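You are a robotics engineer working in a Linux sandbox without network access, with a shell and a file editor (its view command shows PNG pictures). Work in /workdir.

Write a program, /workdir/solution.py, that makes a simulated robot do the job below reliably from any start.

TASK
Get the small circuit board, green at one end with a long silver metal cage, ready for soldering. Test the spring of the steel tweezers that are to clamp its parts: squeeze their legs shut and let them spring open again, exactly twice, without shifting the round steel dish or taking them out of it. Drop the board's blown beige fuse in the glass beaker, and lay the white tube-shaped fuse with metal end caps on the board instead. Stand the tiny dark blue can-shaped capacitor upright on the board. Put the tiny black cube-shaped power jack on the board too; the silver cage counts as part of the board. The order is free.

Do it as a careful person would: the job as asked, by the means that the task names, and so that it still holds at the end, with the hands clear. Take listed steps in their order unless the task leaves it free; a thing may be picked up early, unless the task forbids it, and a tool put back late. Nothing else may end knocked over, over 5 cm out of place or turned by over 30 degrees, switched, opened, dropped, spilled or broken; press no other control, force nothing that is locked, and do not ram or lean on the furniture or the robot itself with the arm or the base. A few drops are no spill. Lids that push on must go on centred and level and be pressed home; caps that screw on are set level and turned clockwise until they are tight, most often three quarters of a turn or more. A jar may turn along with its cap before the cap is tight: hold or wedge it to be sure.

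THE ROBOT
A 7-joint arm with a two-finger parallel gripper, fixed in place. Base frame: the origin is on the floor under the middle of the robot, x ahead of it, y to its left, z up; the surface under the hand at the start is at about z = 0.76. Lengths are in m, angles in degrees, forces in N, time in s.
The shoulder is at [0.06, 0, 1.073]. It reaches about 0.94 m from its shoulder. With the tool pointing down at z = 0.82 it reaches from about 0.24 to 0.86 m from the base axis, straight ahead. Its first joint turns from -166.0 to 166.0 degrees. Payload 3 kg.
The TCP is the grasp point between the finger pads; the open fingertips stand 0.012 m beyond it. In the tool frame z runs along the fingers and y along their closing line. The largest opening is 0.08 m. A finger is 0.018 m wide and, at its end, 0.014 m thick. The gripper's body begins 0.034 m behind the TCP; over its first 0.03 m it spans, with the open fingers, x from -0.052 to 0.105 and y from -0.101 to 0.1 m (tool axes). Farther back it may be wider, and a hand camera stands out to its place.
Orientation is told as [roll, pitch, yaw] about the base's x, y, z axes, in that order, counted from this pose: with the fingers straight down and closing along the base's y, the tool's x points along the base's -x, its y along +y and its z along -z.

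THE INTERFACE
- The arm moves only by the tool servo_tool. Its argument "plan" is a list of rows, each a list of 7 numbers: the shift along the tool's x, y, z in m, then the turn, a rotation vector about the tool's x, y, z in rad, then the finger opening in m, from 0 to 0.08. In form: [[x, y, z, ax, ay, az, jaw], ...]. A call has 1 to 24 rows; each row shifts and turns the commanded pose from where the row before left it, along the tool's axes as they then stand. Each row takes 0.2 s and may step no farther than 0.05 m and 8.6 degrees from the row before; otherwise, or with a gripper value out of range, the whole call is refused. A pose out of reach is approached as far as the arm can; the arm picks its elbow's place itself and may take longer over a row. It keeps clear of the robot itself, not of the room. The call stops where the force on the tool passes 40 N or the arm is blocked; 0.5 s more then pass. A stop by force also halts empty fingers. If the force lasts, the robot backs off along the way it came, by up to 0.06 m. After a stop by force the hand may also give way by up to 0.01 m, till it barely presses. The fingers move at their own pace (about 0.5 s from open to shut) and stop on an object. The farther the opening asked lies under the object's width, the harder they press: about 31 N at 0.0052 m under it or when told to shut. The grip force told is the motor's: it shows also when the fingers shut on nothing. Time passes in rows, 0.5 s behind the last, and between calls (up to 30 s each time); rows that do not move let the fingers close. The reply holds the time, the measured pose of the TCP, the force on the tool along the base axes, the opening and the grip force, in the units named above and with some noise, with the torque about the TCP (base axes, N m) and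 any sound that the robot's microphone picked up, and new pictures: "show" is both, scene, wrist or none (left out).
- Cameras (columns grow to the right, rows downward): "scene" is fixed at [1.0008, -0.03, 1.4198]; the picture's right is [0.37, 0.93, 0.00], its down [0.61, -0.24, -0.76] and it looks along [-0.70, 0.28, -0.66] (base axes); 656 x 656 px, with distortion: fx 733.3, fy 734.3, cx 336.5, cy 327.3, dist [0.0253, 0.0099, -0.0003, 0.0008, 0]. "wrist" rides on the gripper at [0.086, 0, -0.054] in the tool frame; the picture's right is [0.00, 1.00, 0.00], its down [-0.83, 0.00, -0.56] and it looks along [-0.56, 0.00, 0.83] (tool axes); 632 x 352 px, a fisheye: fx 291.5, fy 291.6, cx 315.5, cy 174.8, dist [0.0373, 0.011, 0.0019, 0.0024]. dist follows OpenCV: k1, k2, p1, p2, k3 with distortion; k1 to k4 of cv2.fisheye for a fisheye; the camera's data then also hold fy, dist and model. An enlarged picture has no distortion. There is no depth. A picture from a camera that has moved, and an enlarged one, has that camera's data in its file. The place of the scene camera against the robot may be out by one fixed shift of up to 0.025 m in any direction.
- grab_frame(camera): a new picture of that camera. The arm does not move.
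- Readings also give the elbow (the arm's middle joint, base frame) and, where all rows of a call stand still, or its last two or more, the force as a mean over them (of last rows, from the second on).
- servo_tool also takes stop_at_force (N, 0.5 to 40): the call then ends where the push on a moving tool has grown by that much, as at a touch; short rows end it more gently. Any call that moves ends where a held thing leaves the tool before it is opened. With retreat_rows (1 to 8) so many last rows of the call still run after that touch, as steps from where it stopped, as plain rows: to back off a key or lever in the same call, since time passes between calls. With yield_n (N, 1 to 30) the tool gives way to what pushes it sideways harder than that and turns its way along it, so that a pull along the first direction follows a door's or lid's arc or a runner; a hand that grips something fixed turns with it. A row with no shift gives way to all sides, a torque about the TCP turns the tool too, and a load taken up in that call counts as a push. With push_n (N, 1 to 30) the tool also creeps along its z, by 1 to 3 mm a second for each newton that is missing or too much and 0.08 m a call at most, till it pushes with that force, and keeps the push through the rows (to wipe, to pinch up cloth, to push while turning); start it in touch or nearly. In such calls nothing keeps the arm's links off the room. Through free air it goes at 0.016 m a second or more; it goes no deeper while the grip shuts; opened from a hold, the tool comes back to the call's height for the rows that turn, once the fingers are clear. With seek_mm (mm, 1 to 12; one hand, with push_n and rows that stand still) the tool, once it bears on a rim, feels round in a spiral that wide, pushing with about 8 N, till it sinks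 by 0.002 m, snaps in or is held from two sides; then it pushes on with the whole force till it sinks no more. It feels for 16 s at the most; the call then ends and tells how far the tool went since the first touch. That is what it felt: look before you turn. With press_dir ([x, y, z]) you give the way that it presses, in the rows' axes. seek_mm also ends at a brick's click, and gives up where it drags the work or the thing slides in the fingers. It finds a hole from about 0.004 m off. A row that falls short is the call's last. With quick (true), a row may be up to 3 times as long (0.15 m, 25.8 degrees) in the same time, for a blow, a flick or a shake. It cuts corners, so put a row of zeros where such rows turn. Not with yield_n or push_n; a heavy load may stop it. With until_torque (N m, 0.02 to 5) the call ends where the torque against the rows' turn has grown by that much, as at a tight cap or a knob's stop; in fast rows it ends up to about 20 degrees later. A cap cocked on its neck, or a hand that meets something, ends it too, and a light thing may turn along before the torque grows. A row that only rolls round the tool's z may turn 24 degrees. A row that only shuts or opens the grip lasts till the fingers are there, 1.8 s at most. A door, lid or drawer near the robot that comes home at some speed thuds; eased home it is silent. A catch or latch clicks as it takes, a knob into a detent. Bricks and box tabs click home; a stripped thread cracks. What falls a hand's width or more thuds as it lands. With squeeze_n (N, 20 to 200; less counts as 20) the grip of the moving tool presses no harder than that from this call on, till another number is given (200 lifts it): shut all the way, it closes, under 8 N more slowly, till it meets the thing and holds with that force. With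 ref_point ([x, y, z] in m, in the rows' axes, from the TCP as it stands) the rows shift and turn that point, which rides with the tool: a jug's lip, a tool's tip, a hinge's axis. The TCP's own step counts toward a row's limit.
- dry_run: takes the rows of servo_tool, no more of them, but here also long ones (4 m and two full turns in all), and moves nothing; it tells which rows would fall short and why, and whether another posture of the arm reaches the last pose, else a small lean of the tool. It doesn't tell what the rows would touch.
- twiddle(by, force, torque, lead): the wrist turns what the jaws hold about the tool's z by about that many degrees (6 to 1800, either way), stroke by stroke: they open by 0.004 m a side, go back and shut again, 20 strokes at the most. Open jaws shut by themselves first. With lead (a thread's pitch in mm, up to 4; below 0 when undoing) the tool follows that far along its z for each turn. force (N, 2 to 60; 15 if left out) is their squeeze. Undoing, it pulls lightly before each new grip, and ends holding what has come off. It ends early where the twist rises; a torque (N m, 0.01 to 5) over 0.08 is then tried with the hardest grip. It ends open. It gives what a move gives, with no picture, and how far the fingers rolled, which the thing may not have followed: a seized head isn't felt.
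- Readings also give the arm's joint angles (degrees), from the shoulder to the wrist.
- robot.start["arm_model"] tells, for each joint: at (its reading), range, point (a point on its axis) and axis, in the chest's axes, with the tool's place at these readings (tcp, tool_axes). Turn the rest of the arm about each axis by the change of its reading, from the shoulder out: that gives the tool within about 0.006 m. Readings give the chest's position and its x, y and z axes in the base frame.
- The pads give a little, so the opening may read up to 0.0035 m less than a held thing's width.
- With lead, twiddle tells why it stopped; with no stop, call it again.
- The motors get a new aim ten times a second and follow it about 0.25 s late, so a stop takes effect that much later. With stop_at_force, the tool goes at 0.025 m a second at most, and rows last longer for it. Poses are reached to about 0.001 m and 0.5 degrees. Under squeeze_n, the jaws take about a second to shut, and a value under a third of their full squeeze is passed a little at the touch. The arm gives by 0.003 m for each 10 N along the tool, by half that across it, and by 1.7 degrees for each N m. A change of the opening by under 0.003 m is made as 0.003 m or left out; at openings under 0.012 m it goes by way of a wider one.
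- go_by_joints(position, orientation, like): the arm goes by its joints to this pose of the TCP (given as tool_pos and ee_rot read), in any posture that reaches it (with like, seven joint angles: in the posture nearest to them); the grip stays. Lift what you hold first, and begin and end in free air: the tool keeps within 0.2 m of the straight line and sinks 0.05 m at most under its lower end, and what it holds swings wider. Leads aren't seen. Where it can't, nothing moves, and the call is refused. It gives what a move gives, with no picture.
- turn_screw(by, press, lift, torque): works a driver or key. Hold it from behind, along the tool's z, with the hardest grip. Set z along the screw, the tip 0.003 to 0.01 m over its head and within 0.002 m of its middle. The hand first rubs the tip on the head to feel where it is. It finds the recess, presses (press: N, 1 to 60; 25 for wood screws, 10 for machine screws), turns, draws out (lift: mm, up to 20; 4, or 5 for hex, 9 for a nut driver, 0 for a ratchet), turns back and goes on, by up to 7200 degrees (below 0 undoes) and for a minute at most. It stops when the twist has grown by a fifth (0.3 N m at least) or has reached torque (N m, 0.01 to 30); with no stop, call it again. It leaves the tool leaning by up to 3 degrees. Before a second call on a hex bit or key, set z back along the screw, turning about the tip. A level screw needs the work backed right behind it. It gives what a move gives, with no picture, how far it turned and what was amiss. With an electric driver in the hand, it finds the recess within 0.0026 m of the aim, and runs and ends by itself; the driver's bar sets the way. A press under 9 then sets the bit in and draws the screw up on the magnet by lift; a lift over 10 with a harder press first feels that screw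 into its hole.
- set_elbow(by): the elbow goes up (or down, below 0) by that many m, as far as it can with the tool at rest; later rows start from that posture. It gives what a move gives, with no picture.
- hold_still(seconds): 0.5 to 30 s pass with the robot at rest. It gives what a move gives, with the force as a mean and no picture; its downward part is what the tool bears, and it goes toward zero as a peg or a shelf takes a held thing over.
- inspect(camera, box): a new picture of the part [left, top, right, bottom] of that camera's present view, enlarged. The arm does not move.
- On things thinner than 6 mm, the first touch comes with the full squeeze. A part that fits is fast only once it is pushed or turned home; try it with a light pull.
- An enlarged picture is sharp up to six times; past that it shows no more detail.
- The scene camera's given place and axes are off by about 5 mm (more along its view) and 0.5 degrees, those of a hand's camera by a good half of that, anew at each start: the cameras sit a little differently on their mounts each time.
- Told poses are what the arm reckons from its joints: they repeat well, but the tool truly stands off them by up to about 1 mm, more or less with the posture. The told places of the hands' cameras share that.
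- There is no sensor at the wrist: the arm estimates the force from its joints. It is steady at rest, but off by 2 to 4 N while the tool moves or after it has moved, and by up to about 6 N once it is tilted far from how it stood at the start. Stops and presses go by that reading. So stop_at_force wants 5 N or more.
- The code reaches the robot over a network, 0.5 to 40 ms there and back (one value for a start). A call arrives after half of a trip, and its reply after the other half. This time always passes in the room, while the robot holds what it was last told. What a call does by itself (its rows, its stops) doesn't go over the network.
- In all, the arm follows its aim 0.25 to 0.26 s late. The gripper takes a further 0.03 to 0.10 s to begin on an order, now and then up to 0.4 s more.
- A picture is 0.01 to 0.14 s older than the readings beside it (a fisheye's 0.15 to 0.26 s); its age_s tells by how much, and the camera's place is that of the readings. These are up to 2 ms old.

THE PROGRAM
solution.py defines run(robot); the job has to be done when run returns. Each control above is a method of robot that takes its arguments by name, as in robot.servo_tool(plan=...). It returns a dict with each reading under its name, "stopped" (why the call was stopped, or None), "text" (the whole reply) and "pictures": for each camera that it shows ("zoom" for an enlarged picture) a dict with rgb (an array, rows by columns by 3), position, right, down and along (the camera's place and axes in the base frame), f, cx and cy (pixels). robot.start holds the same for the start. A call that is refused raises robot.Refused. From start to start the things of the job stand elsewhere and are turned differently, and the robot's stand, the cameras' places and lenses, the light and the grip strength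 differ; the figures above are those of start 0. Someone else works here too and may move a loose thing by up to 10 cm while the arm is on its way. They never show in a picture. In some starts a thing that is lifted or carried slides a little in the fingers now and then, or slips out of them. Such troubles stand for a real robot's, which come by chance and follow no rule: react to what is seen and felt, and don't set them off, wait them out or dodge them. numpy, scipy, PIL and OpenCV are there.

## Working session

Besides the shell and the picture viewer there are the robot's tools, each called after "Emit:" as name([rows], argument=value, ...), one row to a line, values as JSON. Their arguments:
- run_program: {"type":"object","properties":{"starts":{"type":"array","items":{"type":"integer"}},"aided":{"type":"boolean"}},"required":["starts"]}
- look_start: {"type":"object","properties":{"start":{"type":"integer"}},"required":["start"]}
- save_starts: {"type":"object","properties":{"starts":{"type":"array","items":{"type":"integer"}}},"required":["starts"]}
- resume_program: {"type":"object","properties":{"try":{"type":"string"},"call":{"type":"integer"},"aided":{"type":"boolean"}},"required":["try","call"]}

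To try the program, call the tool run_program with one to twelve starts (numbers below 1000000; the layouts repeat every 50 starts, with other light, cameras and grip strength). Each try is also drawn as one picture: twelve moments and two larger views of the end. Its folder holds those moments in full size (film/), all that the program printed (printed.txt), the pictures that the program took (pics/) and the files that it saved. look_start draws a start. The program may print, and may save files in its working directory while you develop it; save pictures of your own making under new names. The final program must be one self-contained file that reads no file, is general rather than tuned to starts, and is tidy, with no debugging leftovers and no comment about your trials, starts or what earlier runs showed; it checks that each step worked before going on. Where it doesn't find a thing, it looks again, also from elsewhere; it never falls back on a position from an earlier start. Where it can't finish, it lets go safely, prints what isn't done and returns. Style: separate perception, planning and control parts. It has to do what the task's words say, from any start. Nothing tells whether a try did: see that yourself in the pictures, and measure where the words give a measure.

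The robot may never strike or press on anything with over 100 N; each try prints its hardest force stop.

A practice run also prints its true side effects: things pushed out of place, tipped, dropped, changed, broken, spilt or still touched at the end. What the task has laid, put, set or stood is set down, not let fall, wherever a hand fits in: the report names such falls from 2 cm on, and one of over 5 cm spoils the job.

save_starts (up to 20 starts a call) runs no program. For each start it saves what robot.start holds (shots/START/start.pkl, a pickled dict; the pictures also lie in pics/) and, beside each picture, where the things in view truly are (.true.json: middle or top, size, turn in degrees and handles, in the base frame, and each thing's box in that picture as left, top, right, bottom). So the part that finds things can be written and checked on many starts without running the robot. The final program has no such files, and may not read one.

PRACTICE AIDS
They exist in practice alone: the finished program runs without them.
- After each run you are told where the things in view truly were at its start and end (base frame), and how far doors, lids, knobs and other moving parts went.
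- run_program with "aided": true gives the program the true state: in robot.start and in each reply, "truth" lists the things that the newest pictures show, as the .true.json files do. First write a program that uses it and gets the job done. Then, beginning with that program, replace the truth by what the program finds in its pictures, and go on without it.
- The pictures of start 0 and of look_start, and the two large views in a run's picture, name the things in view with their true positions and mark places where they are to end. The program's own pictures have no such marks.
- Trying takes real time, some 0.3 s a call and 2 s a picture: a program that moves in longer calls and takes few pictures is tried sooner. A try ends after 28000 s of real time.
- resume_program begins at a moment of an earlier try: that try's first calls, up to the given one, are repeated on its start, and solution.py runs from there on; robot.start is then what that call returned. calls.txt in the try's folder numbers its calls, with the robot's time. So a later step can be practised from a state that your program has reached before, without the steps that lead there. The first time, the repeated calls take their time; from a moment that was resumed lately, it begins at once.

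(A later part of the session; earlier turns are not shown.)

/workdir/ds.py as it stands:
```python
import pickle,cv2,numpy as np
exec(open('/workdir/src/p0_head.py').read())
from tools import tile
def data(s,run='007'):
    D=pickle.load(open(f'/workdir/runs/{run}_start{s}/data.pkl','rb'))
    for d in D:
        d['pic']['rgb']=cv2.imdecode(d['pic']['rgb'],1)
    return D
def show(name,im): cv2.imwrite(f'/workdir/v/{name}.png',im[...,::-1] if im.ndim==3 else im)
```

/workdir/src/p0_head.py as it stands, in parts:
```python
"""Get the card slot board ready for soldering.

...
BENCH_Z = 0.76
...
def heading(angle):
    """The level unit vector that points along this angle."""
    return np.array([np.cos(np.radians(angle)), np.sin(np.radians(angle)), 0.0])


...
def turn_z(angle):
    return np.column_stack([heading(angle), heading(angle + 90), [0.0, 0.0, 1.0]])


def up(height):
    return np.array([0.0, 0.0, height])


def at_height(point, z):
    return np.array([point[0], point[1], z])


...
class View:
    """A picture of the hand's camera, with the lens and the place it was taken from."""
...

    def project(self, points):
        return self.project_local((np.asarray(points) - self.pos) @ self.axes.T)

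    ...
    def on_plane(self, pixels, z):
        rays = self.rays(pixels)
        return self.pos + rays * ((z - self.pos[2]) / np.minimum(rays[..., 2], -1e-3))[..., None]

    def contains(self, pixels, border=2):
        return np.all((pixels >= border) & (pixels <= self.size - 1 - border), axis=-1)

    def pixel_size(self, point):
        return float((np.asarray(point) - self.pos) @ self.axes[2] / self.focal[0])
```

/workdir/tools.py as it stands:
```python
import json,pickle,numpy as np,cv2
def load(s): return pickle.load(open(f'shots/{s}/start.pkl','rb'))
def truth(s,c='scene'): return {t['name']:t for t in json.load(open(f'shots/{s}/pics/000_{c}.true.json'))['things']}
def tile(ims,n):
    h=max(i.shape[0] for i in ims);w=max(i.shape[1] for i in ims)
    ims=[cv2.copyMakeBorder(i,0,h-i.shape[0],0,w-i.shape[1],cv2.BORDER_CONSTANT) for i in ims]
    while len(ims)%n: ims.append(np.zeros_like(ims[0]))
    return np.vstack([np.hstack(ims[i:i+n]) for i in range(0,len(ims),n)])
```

View /workdir/v/a.png

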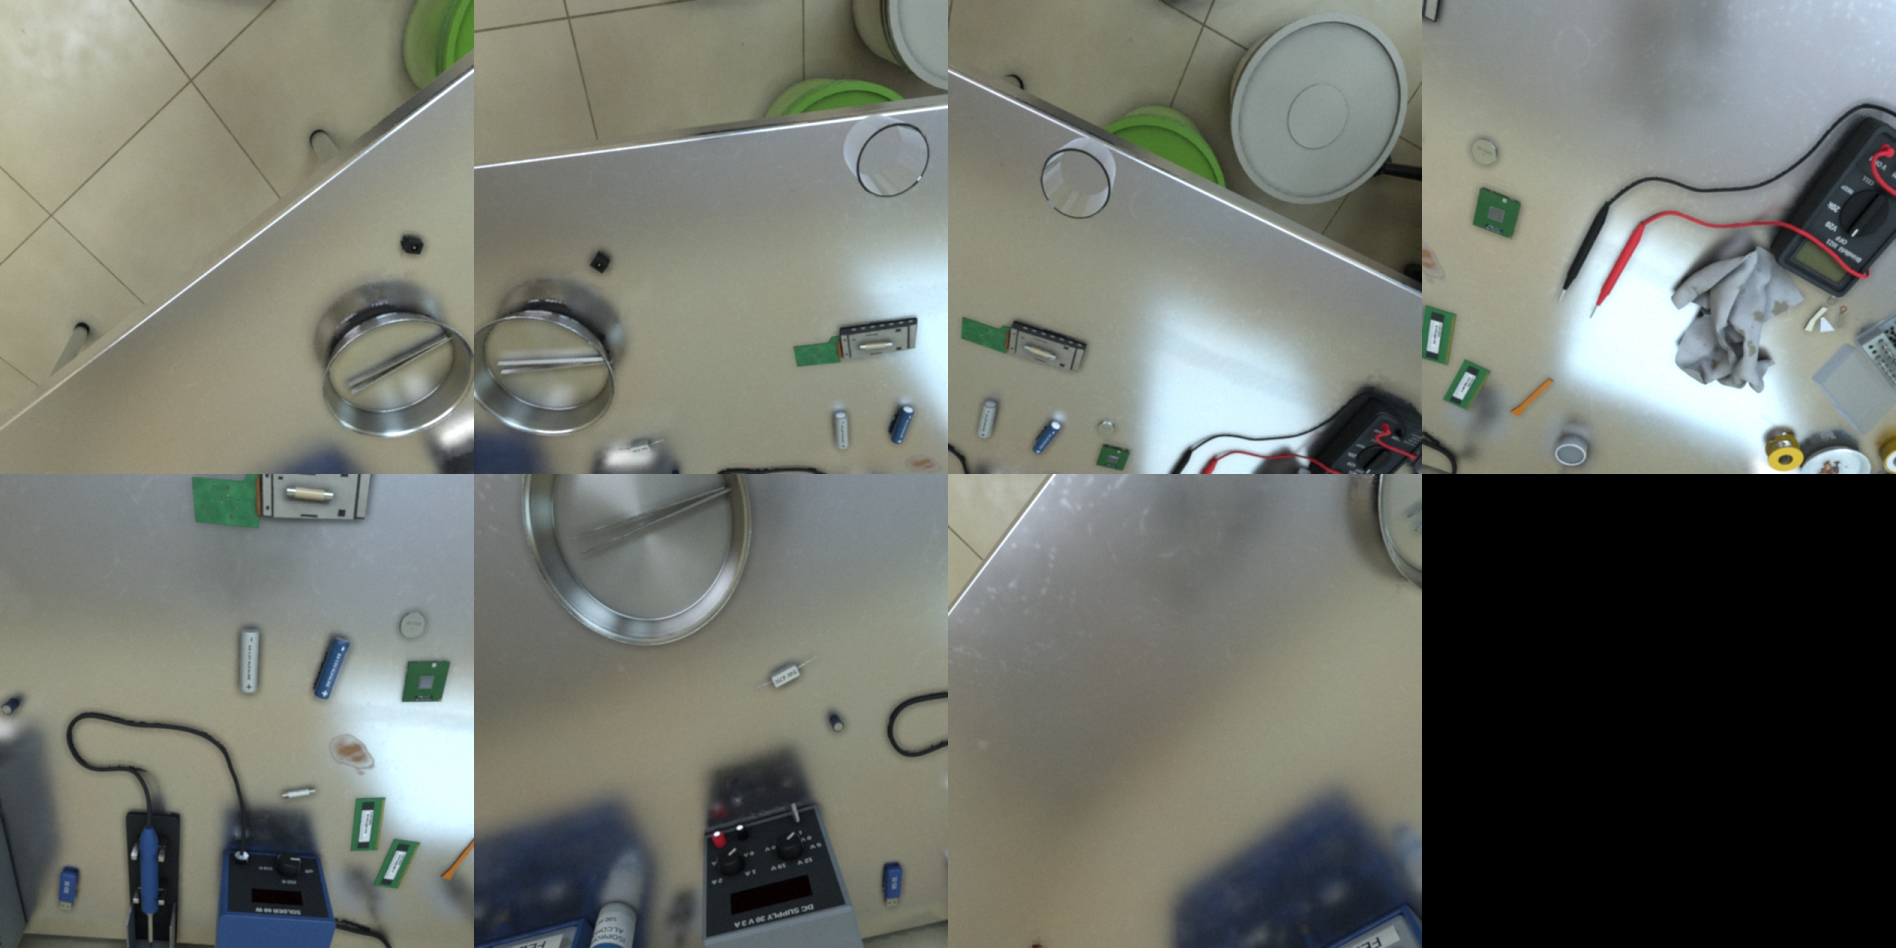

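View /workdir/v/b.png

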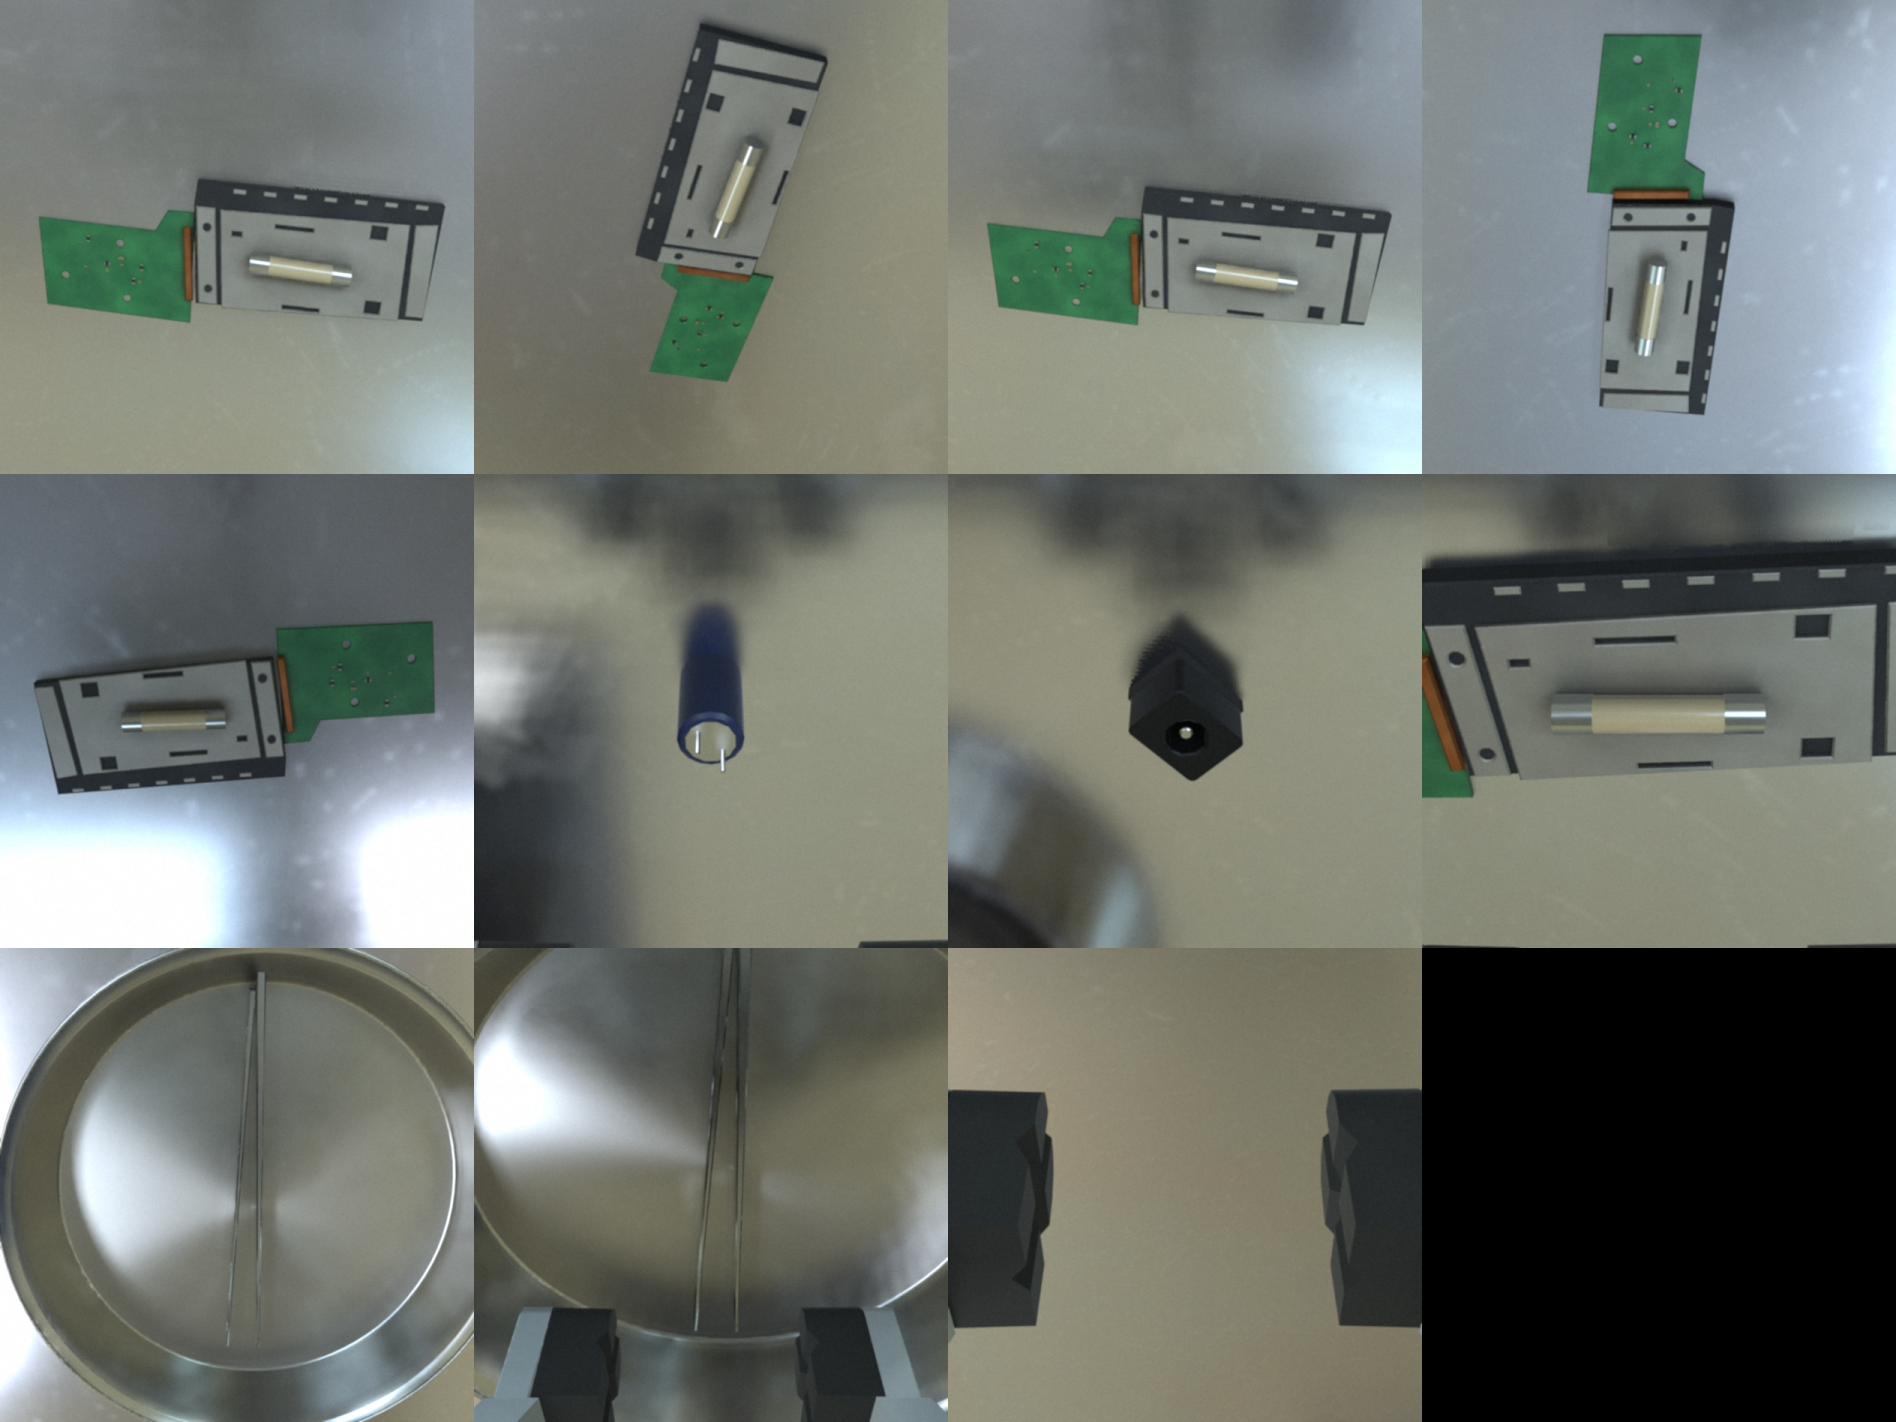

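```bash
cd /workdir && python -c "
from ds import *
ims=[];i2=[]
for s in (2,3,4,5,10,15):
    D=data(s)
    for n in ('white ceramic fuse','blue capacitor','spare power jack','small glass beaker'):
        d=[d for d in D if d['tag']=='scan '+n][0]
        v=View(d['pic']);c=v.project(np.array(d['truth'][n]['centre'])).astype(int)
        r=150 if 'beaker' in n else 75
        im=cv2.copyMakeBorder(v.rgb,r,r,r,r,0)[c[1]:c[1]+2*r,c[0]:c[0]+2*r]
        ims.append(cv2.resize(im,(300,300),interpolation=cv2.INTER_CUBIC))
    i2+=[cv2.resize(d['pic']['rgb'],(474,474),interpolation=cv2.INTER_AREA) for d in D if 'tweezers' in d['tag'] and d['tag'][:4]!='scan']
ims=[ims[j*4+i] for i in range(4) for j in range(6)]
show('a',tile(ims,6));show('b',tile(i2,4))
"
```

```text
(no output)
```

View /workdir/v/a.png

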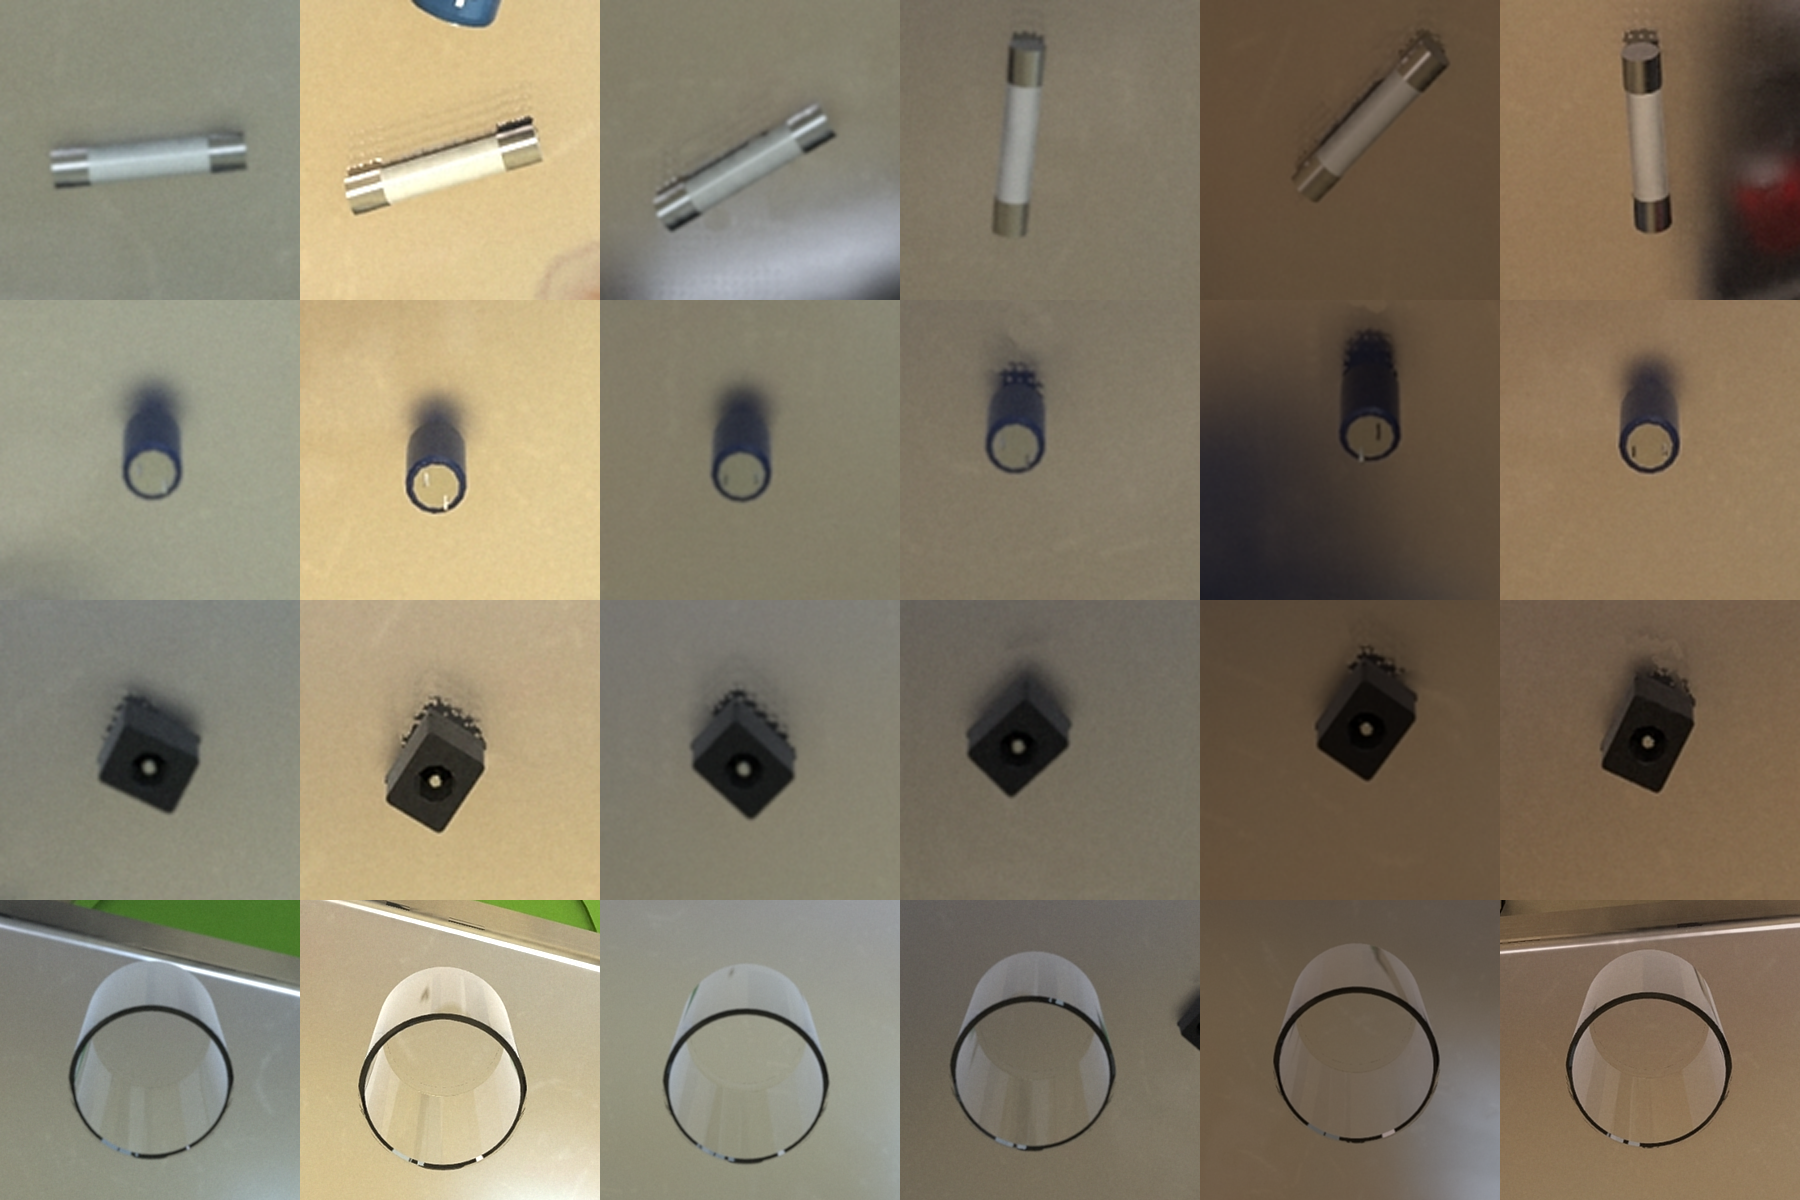

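View /workdir/v/b.png

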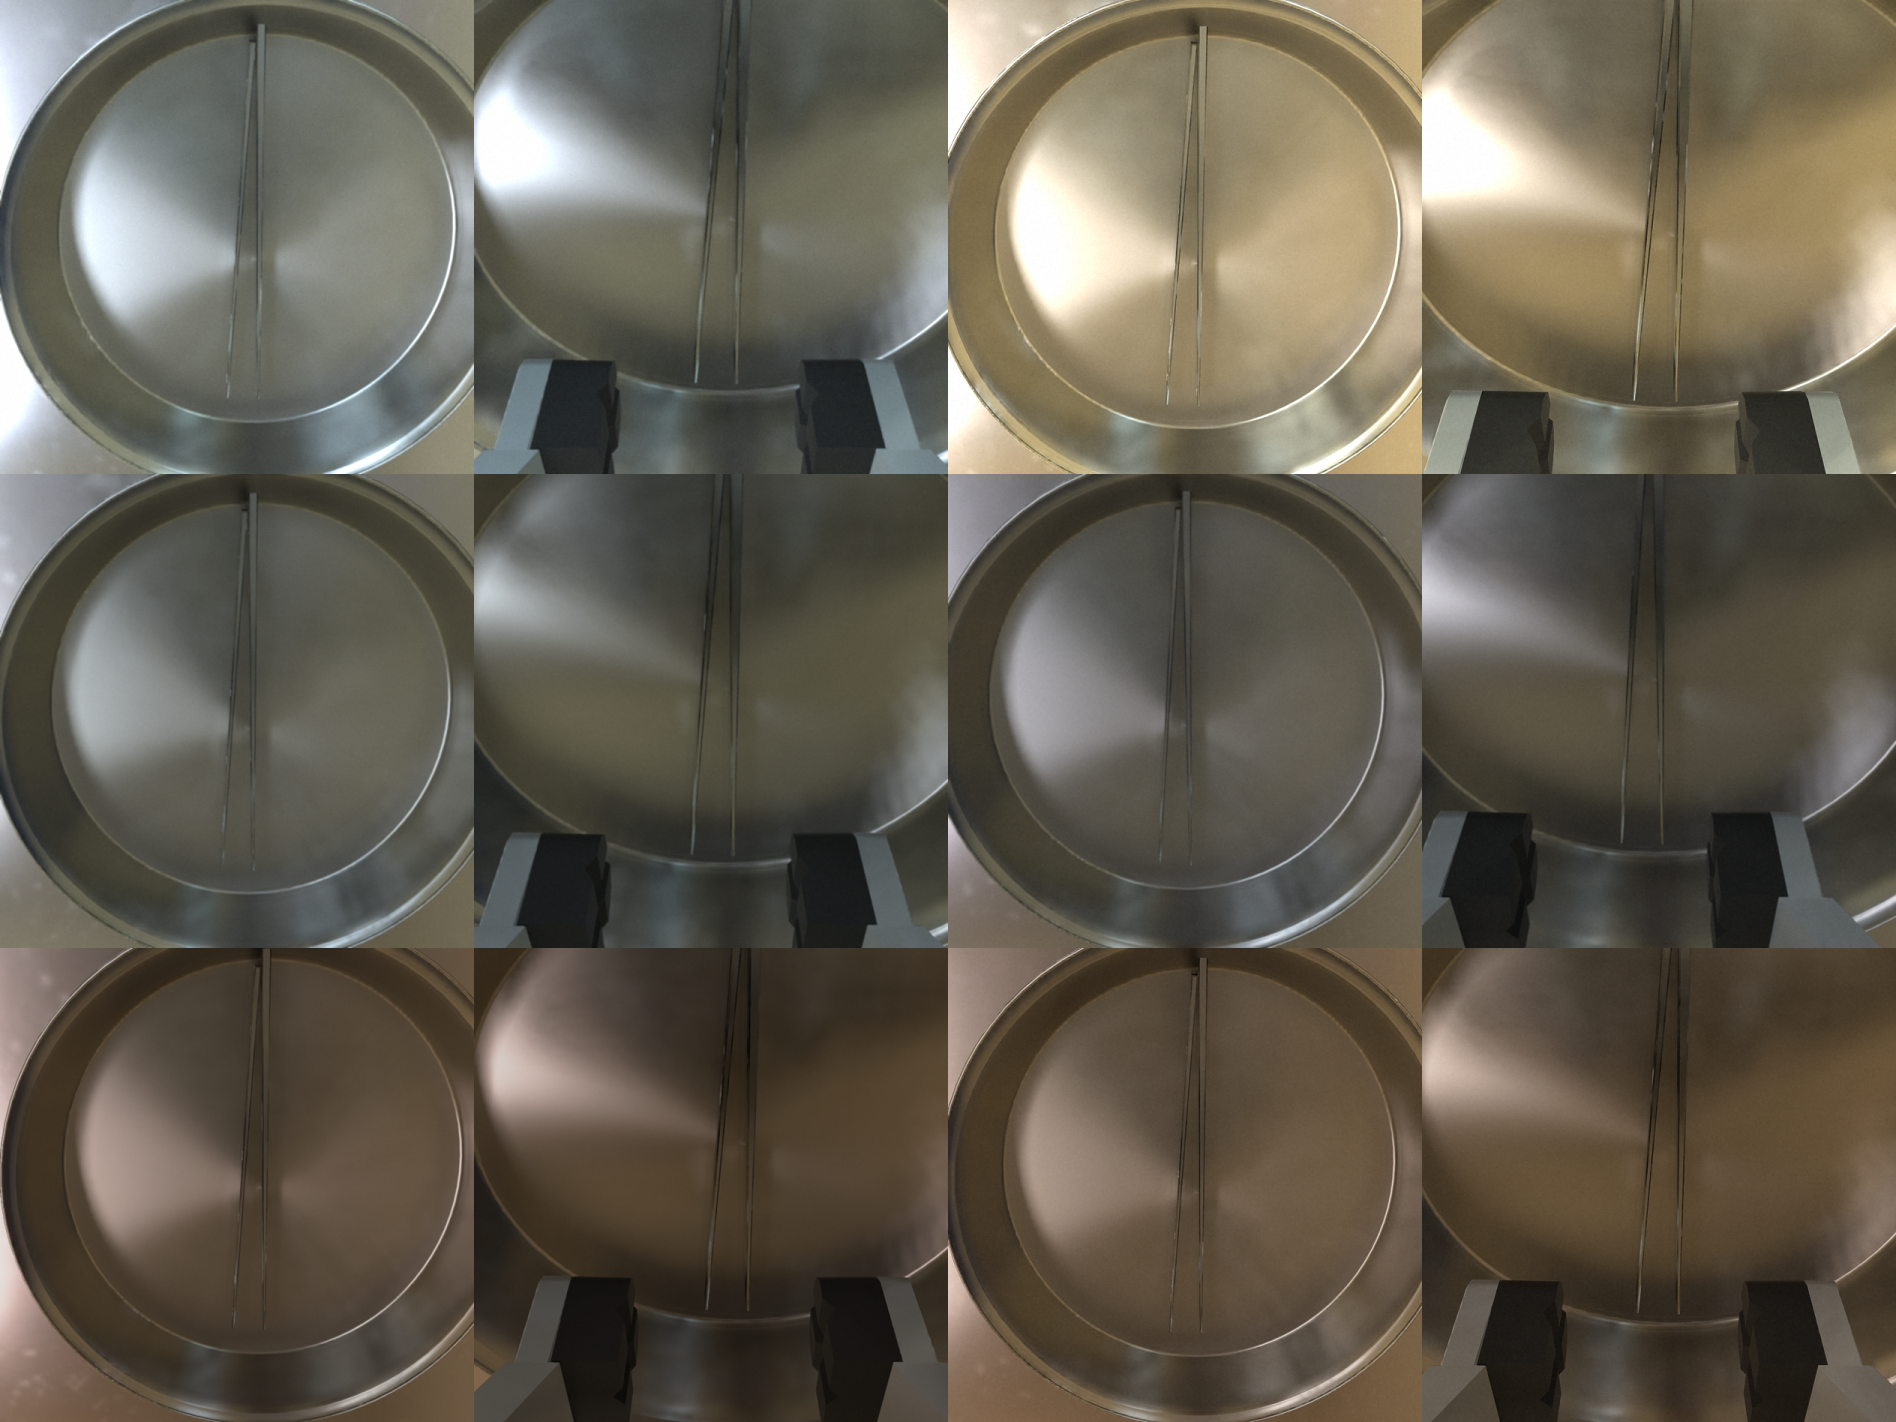

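```bash
cd /workdir && cat >> ds.py <<'E'
def ortho_dev(v,c,yaw,hx,hy,res):
    xs=np.arange(-hx,hx+1e-9,res);ys=np.arange(hy,-hy-1e-9,-res)
    P=c+xs[None,:,None]*heading(yaw)+ys[:,None,None]*heading(yaw+90)
    uv=v.project(P).astype(np.float32)
    return cv2.remap(v.rgb,uv[...,0],uv[...,1],cv2.INTER_CUBIC)
E
cat > cal0.py <<'E'
from ds import *
import pickle
out={}
for s in (2,3,4,5,10,15):
    D=data(s);C=[d for d in D if d['tag']=='calib'];T=D[-1]['truth'];b=T['card slot board'];c=at_height(b['centre'],.766);yaw=b['yaw']
    xs,ys=np.meshgrid(np.arange(-.058,.010,.0004),np.arange(-.014,.020,.0004))
    m=~((abs(xs+.02)<.021)&(abs(ys)<.0085))
    P=c+xs[m][:,None]*heading(yaw)+ys[m][:,None]*heading(yaw+90)
    x=np.zeros(6)
    for sig in (14,7,3,1.5):
        G=[]
        for d in C:
            g=np.log(d['pic']['rgb'].astype(np.float32).mean(2)+8);G.append(cv2.GaussianBlur(g,(0,0),sig)-cv2.GaussianBlur(g,(0,0),sig*3+4))
        def res(x):
            S=[]
            for d,g in zip(C,G):
                uv=View(d['pic'],x*[1e-3,1e-3,1e-3,2e-3,2e-3,2e-3]).project(P);a=ndimage.map_coordinates(g,uv.T[::-1],order=1);S.append((a-a.mean())/a.std())
            S=np.array(S);return np.r_[(S-S.mean(0)).ravel(),x*.3]
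        r=least_squares(res,x,diff_step=None,x_scale=1.0,loss='soft_l1',f_scale=.5);x=r.x
    print(s,x.round(2),r.cost);out[s]=x*[1e-3,1e-3,1e-3,2e-3,2e-3,2e-3]
    if s==2:
        im=np.mean([ortho_dev(View(d['pic'],out[s]),c,yaw,.07,.03,.0001) for d in C],0).astype(np.uint8)
        im=np.clip(im*1.5,0,255).astype(np.uint8)
        for k in range(-70,71,10):
            cv2.line(im,(700+k*10,0),(700+k*10,15),(255,0,0));cv2.putText(im,str(k),(690+k*10,30),0,.4,(255,0,0))
        for k in range(-30,31,10):
            cv2.line(im,(0,300-k*10),(15,300-k*10),(255,0,0));cv2.putText(im,str(k),(18,304-k*10),0,.4,(255,0,0))
        show('a',im)
pickle.dump(out,open('mounts0.pkl','wb'))
E
time python cal0.py
```

```text
2 [-0.01 -0.58 -0.25  0.05 -0.    0.34] 2041.8702084290412
3 [-0.19 -0.11  0.12  0.2   0.02  0.03] 8583.068711268363
4 [ 1.29 -0.08 -0.    0.01  0.18  0.12] 3687.1894154339643
5 [ 0.25 -0.06  0.1   0.12  0.01  0.  ] 7759.06232824998
10 [-0.18  0.82 -0.02 -0.05  0.17  0.17] 8044.2749671877045
15 [ 0.8   3.3  -0.06 -0.21  0.37  0.2 ] 2243.5574768420065
real	0m38.768s
user	1m8.348s
sys	0m0.360s
```

View /workdir/v/a.png

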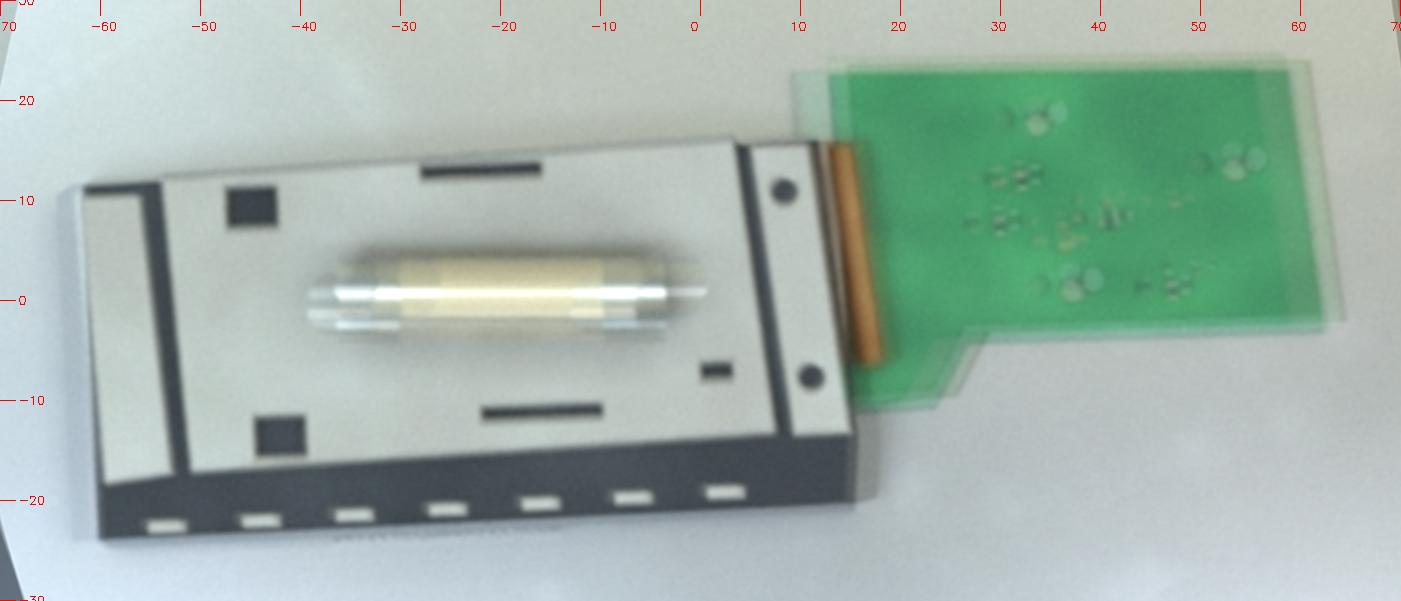

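```bash
cd /workdir && cat > src/p1_perception.py <<'E'


# ----------------------------------------------------------------------------------------------
# Perception: what the things look like
# ----------------------------------------------------------------------------------------------

@dataclass(frozen=True)
class Edge:
    """Points along an edge of a thing, in its own frame, with their level normals.

    A signed edge is brighter on the side of its normals. An edge with a bulge is the outline of
    a lying cylinder of that radius, which looks wider at a slant.
    """
    points: np.ndarray
    normals: np.ndarray
    signed: bool = True
    bulge: float = 0.0


def line(start, end, z=0.0, pitch=1.5, **kind):
    """A straight edge, given in mm. Its normal points to the right of its way."""
    start, way = np.array([*start, z], float), np.array([*np.subtract(end, start), 0.0])
    count = max(1, round(np.linalg.norm(way) / pitch))
    normal = np.array([way[1], -way[0], 0.0]) / np.linalg.norm(way)
    points = start + way * (np.arange(count)[:, None] + 0.5) / count
    return Edge(points / 1000, np.tile(normal, (count, 1)), **kind)


def circle(radius, z=0.0, count=24, middle=(0, 0), dark_inside=True, **kind):
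    spokes = np.array([heading(angle) for angle in np.arange(count) * 360 / count])
    return Edge((spokes * radius + [*middle, z]) / 1000, spokes if dark_inside else -spokes, **kind)


def joined(*edges):
    return replace(edges[0], points=np.vstack([edge.points for edge in edges]),
                   normals=np.vstack([edge.normals for edge in edges]))


def dark_patch(left, bottom, right, top, **kind):
    corners = [(left, bottom), (right, bottom), (right, top), (left, top)]
    return joined(*(line(corners[i - 1], corners[i], **kind) for i in range(4)))


class Shape:
    """The edges by which a thing is known. Their frame lies `height` above the thing's foot.

    The shape looks the same after a turn by `period`; 0 stands for a round one.
    """

    def __init__(self, height, period, edges):
        self.height, self.period = height, period
        counts = [len(edge.points) for edge in edges]
        self.points = np.vstack([edge.points for edge in edges])
        self.normals = np.vstack([edge.normals for edge in edges])
        self.signed = np.repeat([edge.signed for edge in edges], counts)
        self.bulge = np.repeat([edge.bulge for edge in edges], counts)
        self.edge_of = np.repeat(np.arange(len(edges)), counts)
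        self.radius = float(np.linalg.norm(self.points[:, :2], axis=1).max())

    def rate(self, support):
        """One figure from 0 to 1 that is high only where every edge has support."""
        means = np.bincount(self.edge_of, support) / np.bincount(self.edge_of)
        return float(np.exp(np.mean(np.log(means + 0.1))) - 0.1)


@dataclass(frozen=True)
class Sighting:
    shape: Shape
    pos: np.ndarray
    yaw: float = 0.0
    score: float = 0.0

    @property
    def foot_z(self):
        return self.pos[2] - self.shape.height

    def point(self, x, y=0.0, z=0.0):
        return self.pos + turn_z(self.yaw) @ [x, y, z]

    def outline(self, view):
        """The shape's points and normals in the base frame, as that view sees them."""
        turn = turn_z(self.yaw)
        points, normals = self.pos + self.shape.points @ turn.T, self.shape.normals @ turn.T
        rays = points - view.pos
        slant = np.sum(rays * normals, axis=1) / rays[:, 2]
        return points + normals * (self.shape.bulge * (np.hypot(1, slant) - 1))[:, None], normals


FUSE_LENGTH, FUSE_WIDTH = 0.032, 0.00635

BOARD = Shape(0.006, 360, [
    joined(dark_patch(-47.3, 7.2, -42.3, 11.3, pitch=2), dark_patch(-44.4, -15.6, -39.4, -11.5, pitch=2)),
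    joined(line((-15.8, 13.8), (-27.9, 13.4), pitch=3), line((-27.9, 12.0), (-15.8, 12.4), pitch=3),
           line((-9.8, -10.3), (-21.8, -10.7), pitch=3), line((-21.8, -12.1), (-9.8, -11.7), pitch=3)),
    joined(line((-55.7, 10.0), (-52.7, -17.0), pitch=4), line((-51.0, -17.0), (-53.9, 10.0), pitch=4)),
    joined(line((3.7, 15.0), (7.5, -13.0), pitch=4), line((9.0, -13.0), (5.2, 15.0), pitch=4)),
    line((7.0, -13.6), (-50.5, -17.2), pitch=4),
])
FUSE = Shape(FUSE_WIDTH / 2, 180, [
    line((-16, -3.1), (16, -3.1), pitch=2, signed=False, bulge=0.0031),
    line((16, 3.1), (-16, 3.1), pitch=2, signed=False, bulge=0.0031),
    joined(*(line((x, -2), (x, 2), z=2.9, pitch=1, signed=False) for x in (-9.6, 9.6))),
    joined(*(line((x, -2), (x, 2), z=2.9, pitch=1, signed=False) for x in (-16, 16))),
])
JACK = Shape(0.011, 180, [dark_patch(-5.5, -7, 5.5, 7), circle(1.0, count=8, dark_inside=False)])
CAPACITOR = Shape(0.016, 0, [circle(5.0), circle(3.9, dark_inside=False)])
BEAKER = Shape(0.055, 0, [circle(25.7, count=48), circle(24.0, count=48, dark_inside=False)])
DISH = Shape(0.042, 0, [circle(74.0, count=90, signed=False)])


# ----------------------------------------------------------------------------------------------
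# Perception: finding shapes in pictures
# ----------------------------------------------------------------------------------------------

def sample(image, pixels):
    pixels = np.asarray(pixels, np.float32)
    flat = pixels.reshape(len(pixels), -1, 2)
    values = cv2.remap(image, flat[..., 0], flat[..., 1], cv2.INTER_LINEAR, borderMode=cv2.BORDER_REPLICATE)
    return values.reshape(pixels.shape[:-1] + image.shape[2:])


def saturate(contrast, knee=0.02):
    return contrast ** 2 / (contrast ** 2 + knee ** 2)


class Grid:
    """Square cells on a level plane; columns run along x and rows along y."""

    def __init__(self, low, high, cell):
        self.low, self.cell = np.asarray(low, float)[:2], cell
        self.shape = tuple(np.ceil((np.asarray(high)[:2] - self.low) / cell).astype(int)[::-1])

    def place(self, rows, columns, z):
        x, y = self.low[0] + columns * self.cell, self.low[1] + rows * self.cell
        return np.stack(np.broadcast_arrays(x, y, z), axis=-1)

    def rectify(self, view, z):
        """The picture as it would lie on the plane at z, and which cells it covers."""
        pixels = view.project(self.place(*np.indices(self.shape), z))
        return sample(view.rgb.astype(np.float32), pixels), view.contains(pixels, 3)


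def edge_maps(image, covered, directions=16):
    """For each direction, how clearly the picture brightens that way at or beside each cell."""
    smooth = cv2.GaussianBlur(image, (0, 0), 0.8)
    level = cv2.GaussianBlur(image, (0, 0), 2.0) + 15
    slope_x = cv2.Sobel(smooth, -1, 1, 0, scale=1 / 8) / level
    slope_y = cv2.Sobel(smooth, -1, 0, 1, scale=1 / 8) / level
    channel = np.argmax(slope_x ** 2 + slope_y ** 2, axis=2)[..., None]
    slope_x, slope_y = (np.take_along_axis(s, channel, 2)[..., 0] for s in (slope_x, slope_y))
    steepness = np.hypot(slope_x, slope_y) + 1e-6
    crest = saturate(cv2.morphologyEx(steepness, cv2.MORPH_TOPHAT, np.ones((7, 7)))) * covered
    maps = []
    for angle in np.arange(directions) * 360 / directions:
        way = heading(angle).astype(np.float32)
        along = np.maximum((slope_x * way[0] + slope_y * way[1]) / steepness, 0)
        maps.append(cv2.dilate(crest * np.square(np.square(np.square(along))), np.ones((2, 2))))
    return np.array(maps)


def propose(shape, view, foot_z=BENCH_Z, near=None, within=0.02, count=12):
    """The places where the shape's edges match the picture best, roughly."""
    z = foot_z + shape.height
    if near is None:
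        corners = view.on_plane((view.size - 1) * [[0, 0], [0, 1], [1, 0], [1, 1]], z)
        near, low, high = corners.mean(axis=0), corners.min(axis=0), corners.max(axis=0)
    else:
        low, high = near - within, near + within
    cell = max(view.pixel_size(near), 0.0005, shape.radius / 80)
    margin = int(shape.radius / cell) + 3
    grid = Grid(low - margin * cell, high + margin * cell, cell)
    maps = {}
    for level in np.unique(shape.points[:, 2]):
        signed = edge_maps(*grid.rectify(view, z + level))
        maps[level] = (np.maximum(signed, np.roll(signed, len(signed) // 2, axis=0)), signed)
    rows, columns = (size - 2 * margin for size in grid.shape)
    best, best_yaw = np.zeros((2, rows, columns), np.float32)
    turns = int(np.radians(shape.period) * shape.radius / (2.5 * cell)) + 1
    for yaw in np.arange(turns) * shape.period / turns:
        offsets = (shape.points + 0.1 * shape.bulge[:, None] * shape.normals) @ turn_z(yaw).T
        offsets = np.ceil(offsets[:, :2] / cell).astype(int) + margin
        ways = np.round((np.degrees(np.arctan2(*shape.normals.T[1::-1])) + yaw) / 22.5).astype(int) % 16
        total = np.ones((rows, columns), np.float32)
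        for edge in np.unique(shape.edge_of):
            members = np.flatnonzero(shape.edge_of == edge)
            support = np.zeros((rows, columns), np.float32)
            for i in members:
                column, row = offsets[i]
                support += maps[shape.points[i, 2]][int(shape.signed[i])][
                    ways[i], row:row + rows, column:column + columns]
            total *= support / len(members) + 0.1
        best_yaw[total > best] = yaw
        best = np.maximum(best, total)
    best = best ** (1 / (shape.edge_of[-1] + 1)) - 0.1
    peaks = np.argwhere((best == ndimage.maximum_filter(best, int(0.008 / cell))) & (best > 0.15))
    peaks = sorted(map(tuple, peaks), key=lambda peak: -best[peak])[:count]
    return [Sighting(shape, grid.place(row + margin, column + margin, z), float(best_yaw[row, column]),
                     float(best[row, column])) for row, column in peaks]


def trace_edges(sighting, view, reach):
    """Looks across each point of the outline for the nearest clear edge.

    Gives the edges' pixels, their offsets from the outline and how clear they are.
    """
    points, normals = sighting.outline(view)
    step = max(view.pixel_size(sighting.pos), 0.00015) / 2
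    across = np.arange(-int(reach / step) - 8, int(reach / step) + 9) * step
    tangents = np.cross(normals, up(1))
    probes = (points[:, None, None] + across[:, None, None] * normals[:, None, None]
              + np.array([-2, 0, 2])[:, None] * step * tangents[:, None, None])
    strips = sample(view.rgb.astype(np.float32), view.project(probes))
    profile = strips.mean(axis=2)
    level = ndimage.gaussian_filter1d(profile, 5, axis=1) + 15
    slope = 2 * ndimage.gaussian_filter1d(profile, 1.6, axis=1, order=1) / level
    slope = np.take_along_axis(slope, np.argmax(abs(slope), axis=2)[..., None], 2)[..., 0]
    slope = np.where(sighting.shape.signed[:, None], np.maximum(slope, 0), abs(slope))
    sideways = (abs(strips[:, :, 2] - strips[:, :, 0]) / level).max(axis=2) / 2
    crest = np.maximum(ndimage.white_tophat(slope, (1, 15)) - ndimage.gaussian_filter1d(sideways, 1.6, axis=1), 0)
    is_peak = (slope >= np.roll(slope, 1, axis=1)) & (slope > np.roll(slope, -1, axis=1)) & (abs(across) <= reach)
    merit = is_peak * saturate(crest, 0.05) * np.exp(-(across / reach) ** 2)
    index, every = np.clip(merit.argmax(axis=1), 1, len(across) - 2), np.arange(len(points))
    before, peak, after = (slope[every, index + k] for k in (-1, 0, 1))
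    offsets = across[index] + step * np.clip((after - before) / (2 * (2 * peak - before - after) + 1e-9), -0.5, 0.5)
    pixels = view.project(points + normals * offsets[:, None])
    return pixels, offsets, saturate(crest[every, index]) * is_peak[every, index] * view.contains(pixels, 4)


def misfit(sighting, views, traces):
    """How far, in mm, the traced edges lie off the outline."""
    errors = []
    for view, (pixels, _, clarity) in zip(views, traces):
        points, normals = sighting.outline(view)
        errors.append(1000 * clarity * np.sum((view.on_plane(pixels, points[:, 2]) - points) * normals, axis=1))
    return np.concatenate(errors)


def nudged(sighting, change):
    """The sighting moved by mm in x, y and z, and turned by mm at its rim."""
    turn = np.degrees(change[3] / 1000 / sighting.shape.radius) if sighting.shape.period else 0.0
    return replace(sighting, pos=sighting.pos + change[:3] / 1000, yaw=sighting.yaw + turn)


def rated(sighting, views):
    support = []
    for view in views:
        slack = 0.0003 + 0.5 * view.pixel_size(sighting.pos)
        _, offsets, clarity = trace_edges(sighting, view, 2 * slack)
        support.append(clarity * np.exp(-(offsets / slack) ** 4))
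    return replace(sighting, score=sighting.shape.rate(np.mean(support, axis=0)))


def refine(sighting, views, free_height=False):
    """Fits the outline to the edges in the views, and rates the fit."""
    stiffness = np.array([0.02, 0.02, 0.02 if free_height else 100.0, 0.02])
    for reach in (0.002, 0.0012, 0.0008):
        traces = [trace_edges(sighting, view, reach) for view in views]
        fit = least_squares(lambda change: np.r_[misfit(nudged(sighting, change), views, traces), stiffness * change],
                            np.zeros(4), loss="soft_l1", f_scale=reach * 100, max_nfev=8)
        sighting = nudged(sighting, fit.x)
    return rated(sighting, views)


def calibrate(board, pictures):
    """How the camera truly sits on the hand, from pictures of the board taken from several sides."""
    units = np.array([0.001] * 3 + [0.002] * 3)
    views = [View(picture) for picture in pictures]
    found = [max((refine(rough, [view]) for rough in propose(BOARD, view, near=board.pos, count=2)),
                 key=lambda sighting: sighting.score, default=board) for view in views]
    mount = np.zeros(6)
    for reach in (0.001, 0.0006):
        traces = [trace_edges(sighting, view, reach) for sighting, view in zip(found, views)]

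        def errors(x):
            moved = [view.remounted(x[:6] * units) for view in views]
            return np.r_[misfit(nudged(board, x[6:]), moved, traces), 0.05 * x[:6], 0.001 * x[6:], 3 * x[8]]

        rough = least_squares(errors, np.r_[mount / units, np.zeros(4)])
        fit = least_squares(errors, rough.x, loss="soft_l1", f_scale=0.15)
        mount, board = fit.x[:6] * units, nudged(board, fit.x[6:])
        views = [view.remounted(mount) for view in views]
        found = [board] * len(views)
    return mount, rated(board, views)
E
python - <<'E'
import re
s=open('/workdir/src/p0_head.py').read()
s=s.replace('''    def project(self, points):''','''    def remounted(self, mount):
        return View(self.picture, mount)

    def project(self, points):''')
open('/workdir/src/p0_head.py','w').write(s)
s=open('/workdir/ds.py').read()
s=s.replace("from tools","exec(open('/workdir/src/p1_perception.py').read())\nfrom tools")
open('/workdir/ds.py','w').write(s)
E
cat > cal1.py <<'E'
from ds import *
import pickle,time
out={}
for s in (2,3,4,5,10,15):
    D=data(s);C=[d['pic'] for d in D if d['tag']=='calib'];T=D[-1]['truth'];b=T['card slot board']
    t=time.time()
    v=View(C[0]);r=propose(BOARD,v,near=np.array(b['centre']))
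    b0=refine(r[0],[v])
    m,bb=calibrate(b0,C)
    print(s,[round(x.score,2) for x in r[:3]],round(b0.score,2),(m[:3]*1e3).round(2),np.degrees(m[3:]).round(2),((bb.pos-b['centre'])*1e3).round(2),round(bb.yaw-b['yaw'],2),round(bb.score,2),round(time.time()-t,1))
    for c in C:
        x=refine(bb,[View(c,m)]);print('    ',((x.pos-bb.pos)*1e3).round(2)[:2],round(x.score,2),end='')
    print()
    out[s]=m
pickle.dump(out,open('mounts.pkl','wb'))
E
python cal1.py
```

```text
2 [0.96, 0.42, 0.37] 0.97 [-0.3  -1.1  -0.98] [-0.11 -0.03  0.33] [0.04 0.1  3.  ] 359.9 0.95 1.3
     [-0.03  0.01] 0.96     [0.01 0.19] 0.9     [ 0.06 -0.07] 0.97     [0.02 0.04] 0.97     [-0.06 -0.07] 0.98
3 [0.94, 0.4, 0.38] 0.53 [ 0.77 -4.75  2.41] [-0.03  0.35 -0.3 ] [-1.53  0.34  3.  ] 360.01 0.91 1.1
     [-0.03  0.09] 0.92     [-0.07  0.15] 0.95     [ 0.06 -0.13] 0.95     [0.07 0.01] 0.96     [-0.03 -0.13] 0.91
4 [0.94, 0.42, 0.37] 0.85 [ 1.67 -0.09  2.02] [ 0.16 -0.04  0.09] [-0.03  1.63  3.01] 360.13 0.83 1.0
     [ 0.13 -0.02] 0.97     [ 0.   -0.07] 0.95     [-0.06  0.18] 0.98     [ 1.23 -1.27] 0.76     [0.02 0.1 ] 0.98
5 [0.96, 0.44, 0.36] 0.91 [ 5.56  1.1  -2.  ] [-0.28  0.05 -0.05] [-1.03  0.42  3.  ] 360.07 0.96 1.1
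     [0.03 0.07] 0.98     [-0.03  0.09] 0.93     [-0.02 -0.07] 0.97     [ 0.06 -0.04] 0.97     [-0.05 -0.03] 0.97
10 [0.96, 0.41, 0.34] 0.92 [-1.56  3.63 -1.12] [-0.31 -0.16  0.01] [-0.15  0.41  3.  ] 360.01 0.94 1.2
     [-0.02 -0.03] 0.97     [0.   0.19] 0.96     [ 0.11 -0.09] 0.97     [-0.04  0.05] 0.98     [-0.03 -0.12] 0.94
15 [0.95, 0.43, 0.37] 0.88 [-1.01  2.92 -1.57] [-0.12  0.4   0.04] [-0.67  0.74  3.  ] 359.93 0.87 1.2
     [-0.03  0.14] 0.98     [0.14 0.07] 0.94     [-0.23 -0.34] 0.98     [0.22 0.  ] 0.98     [-0.2  -0.03] 0.96
```

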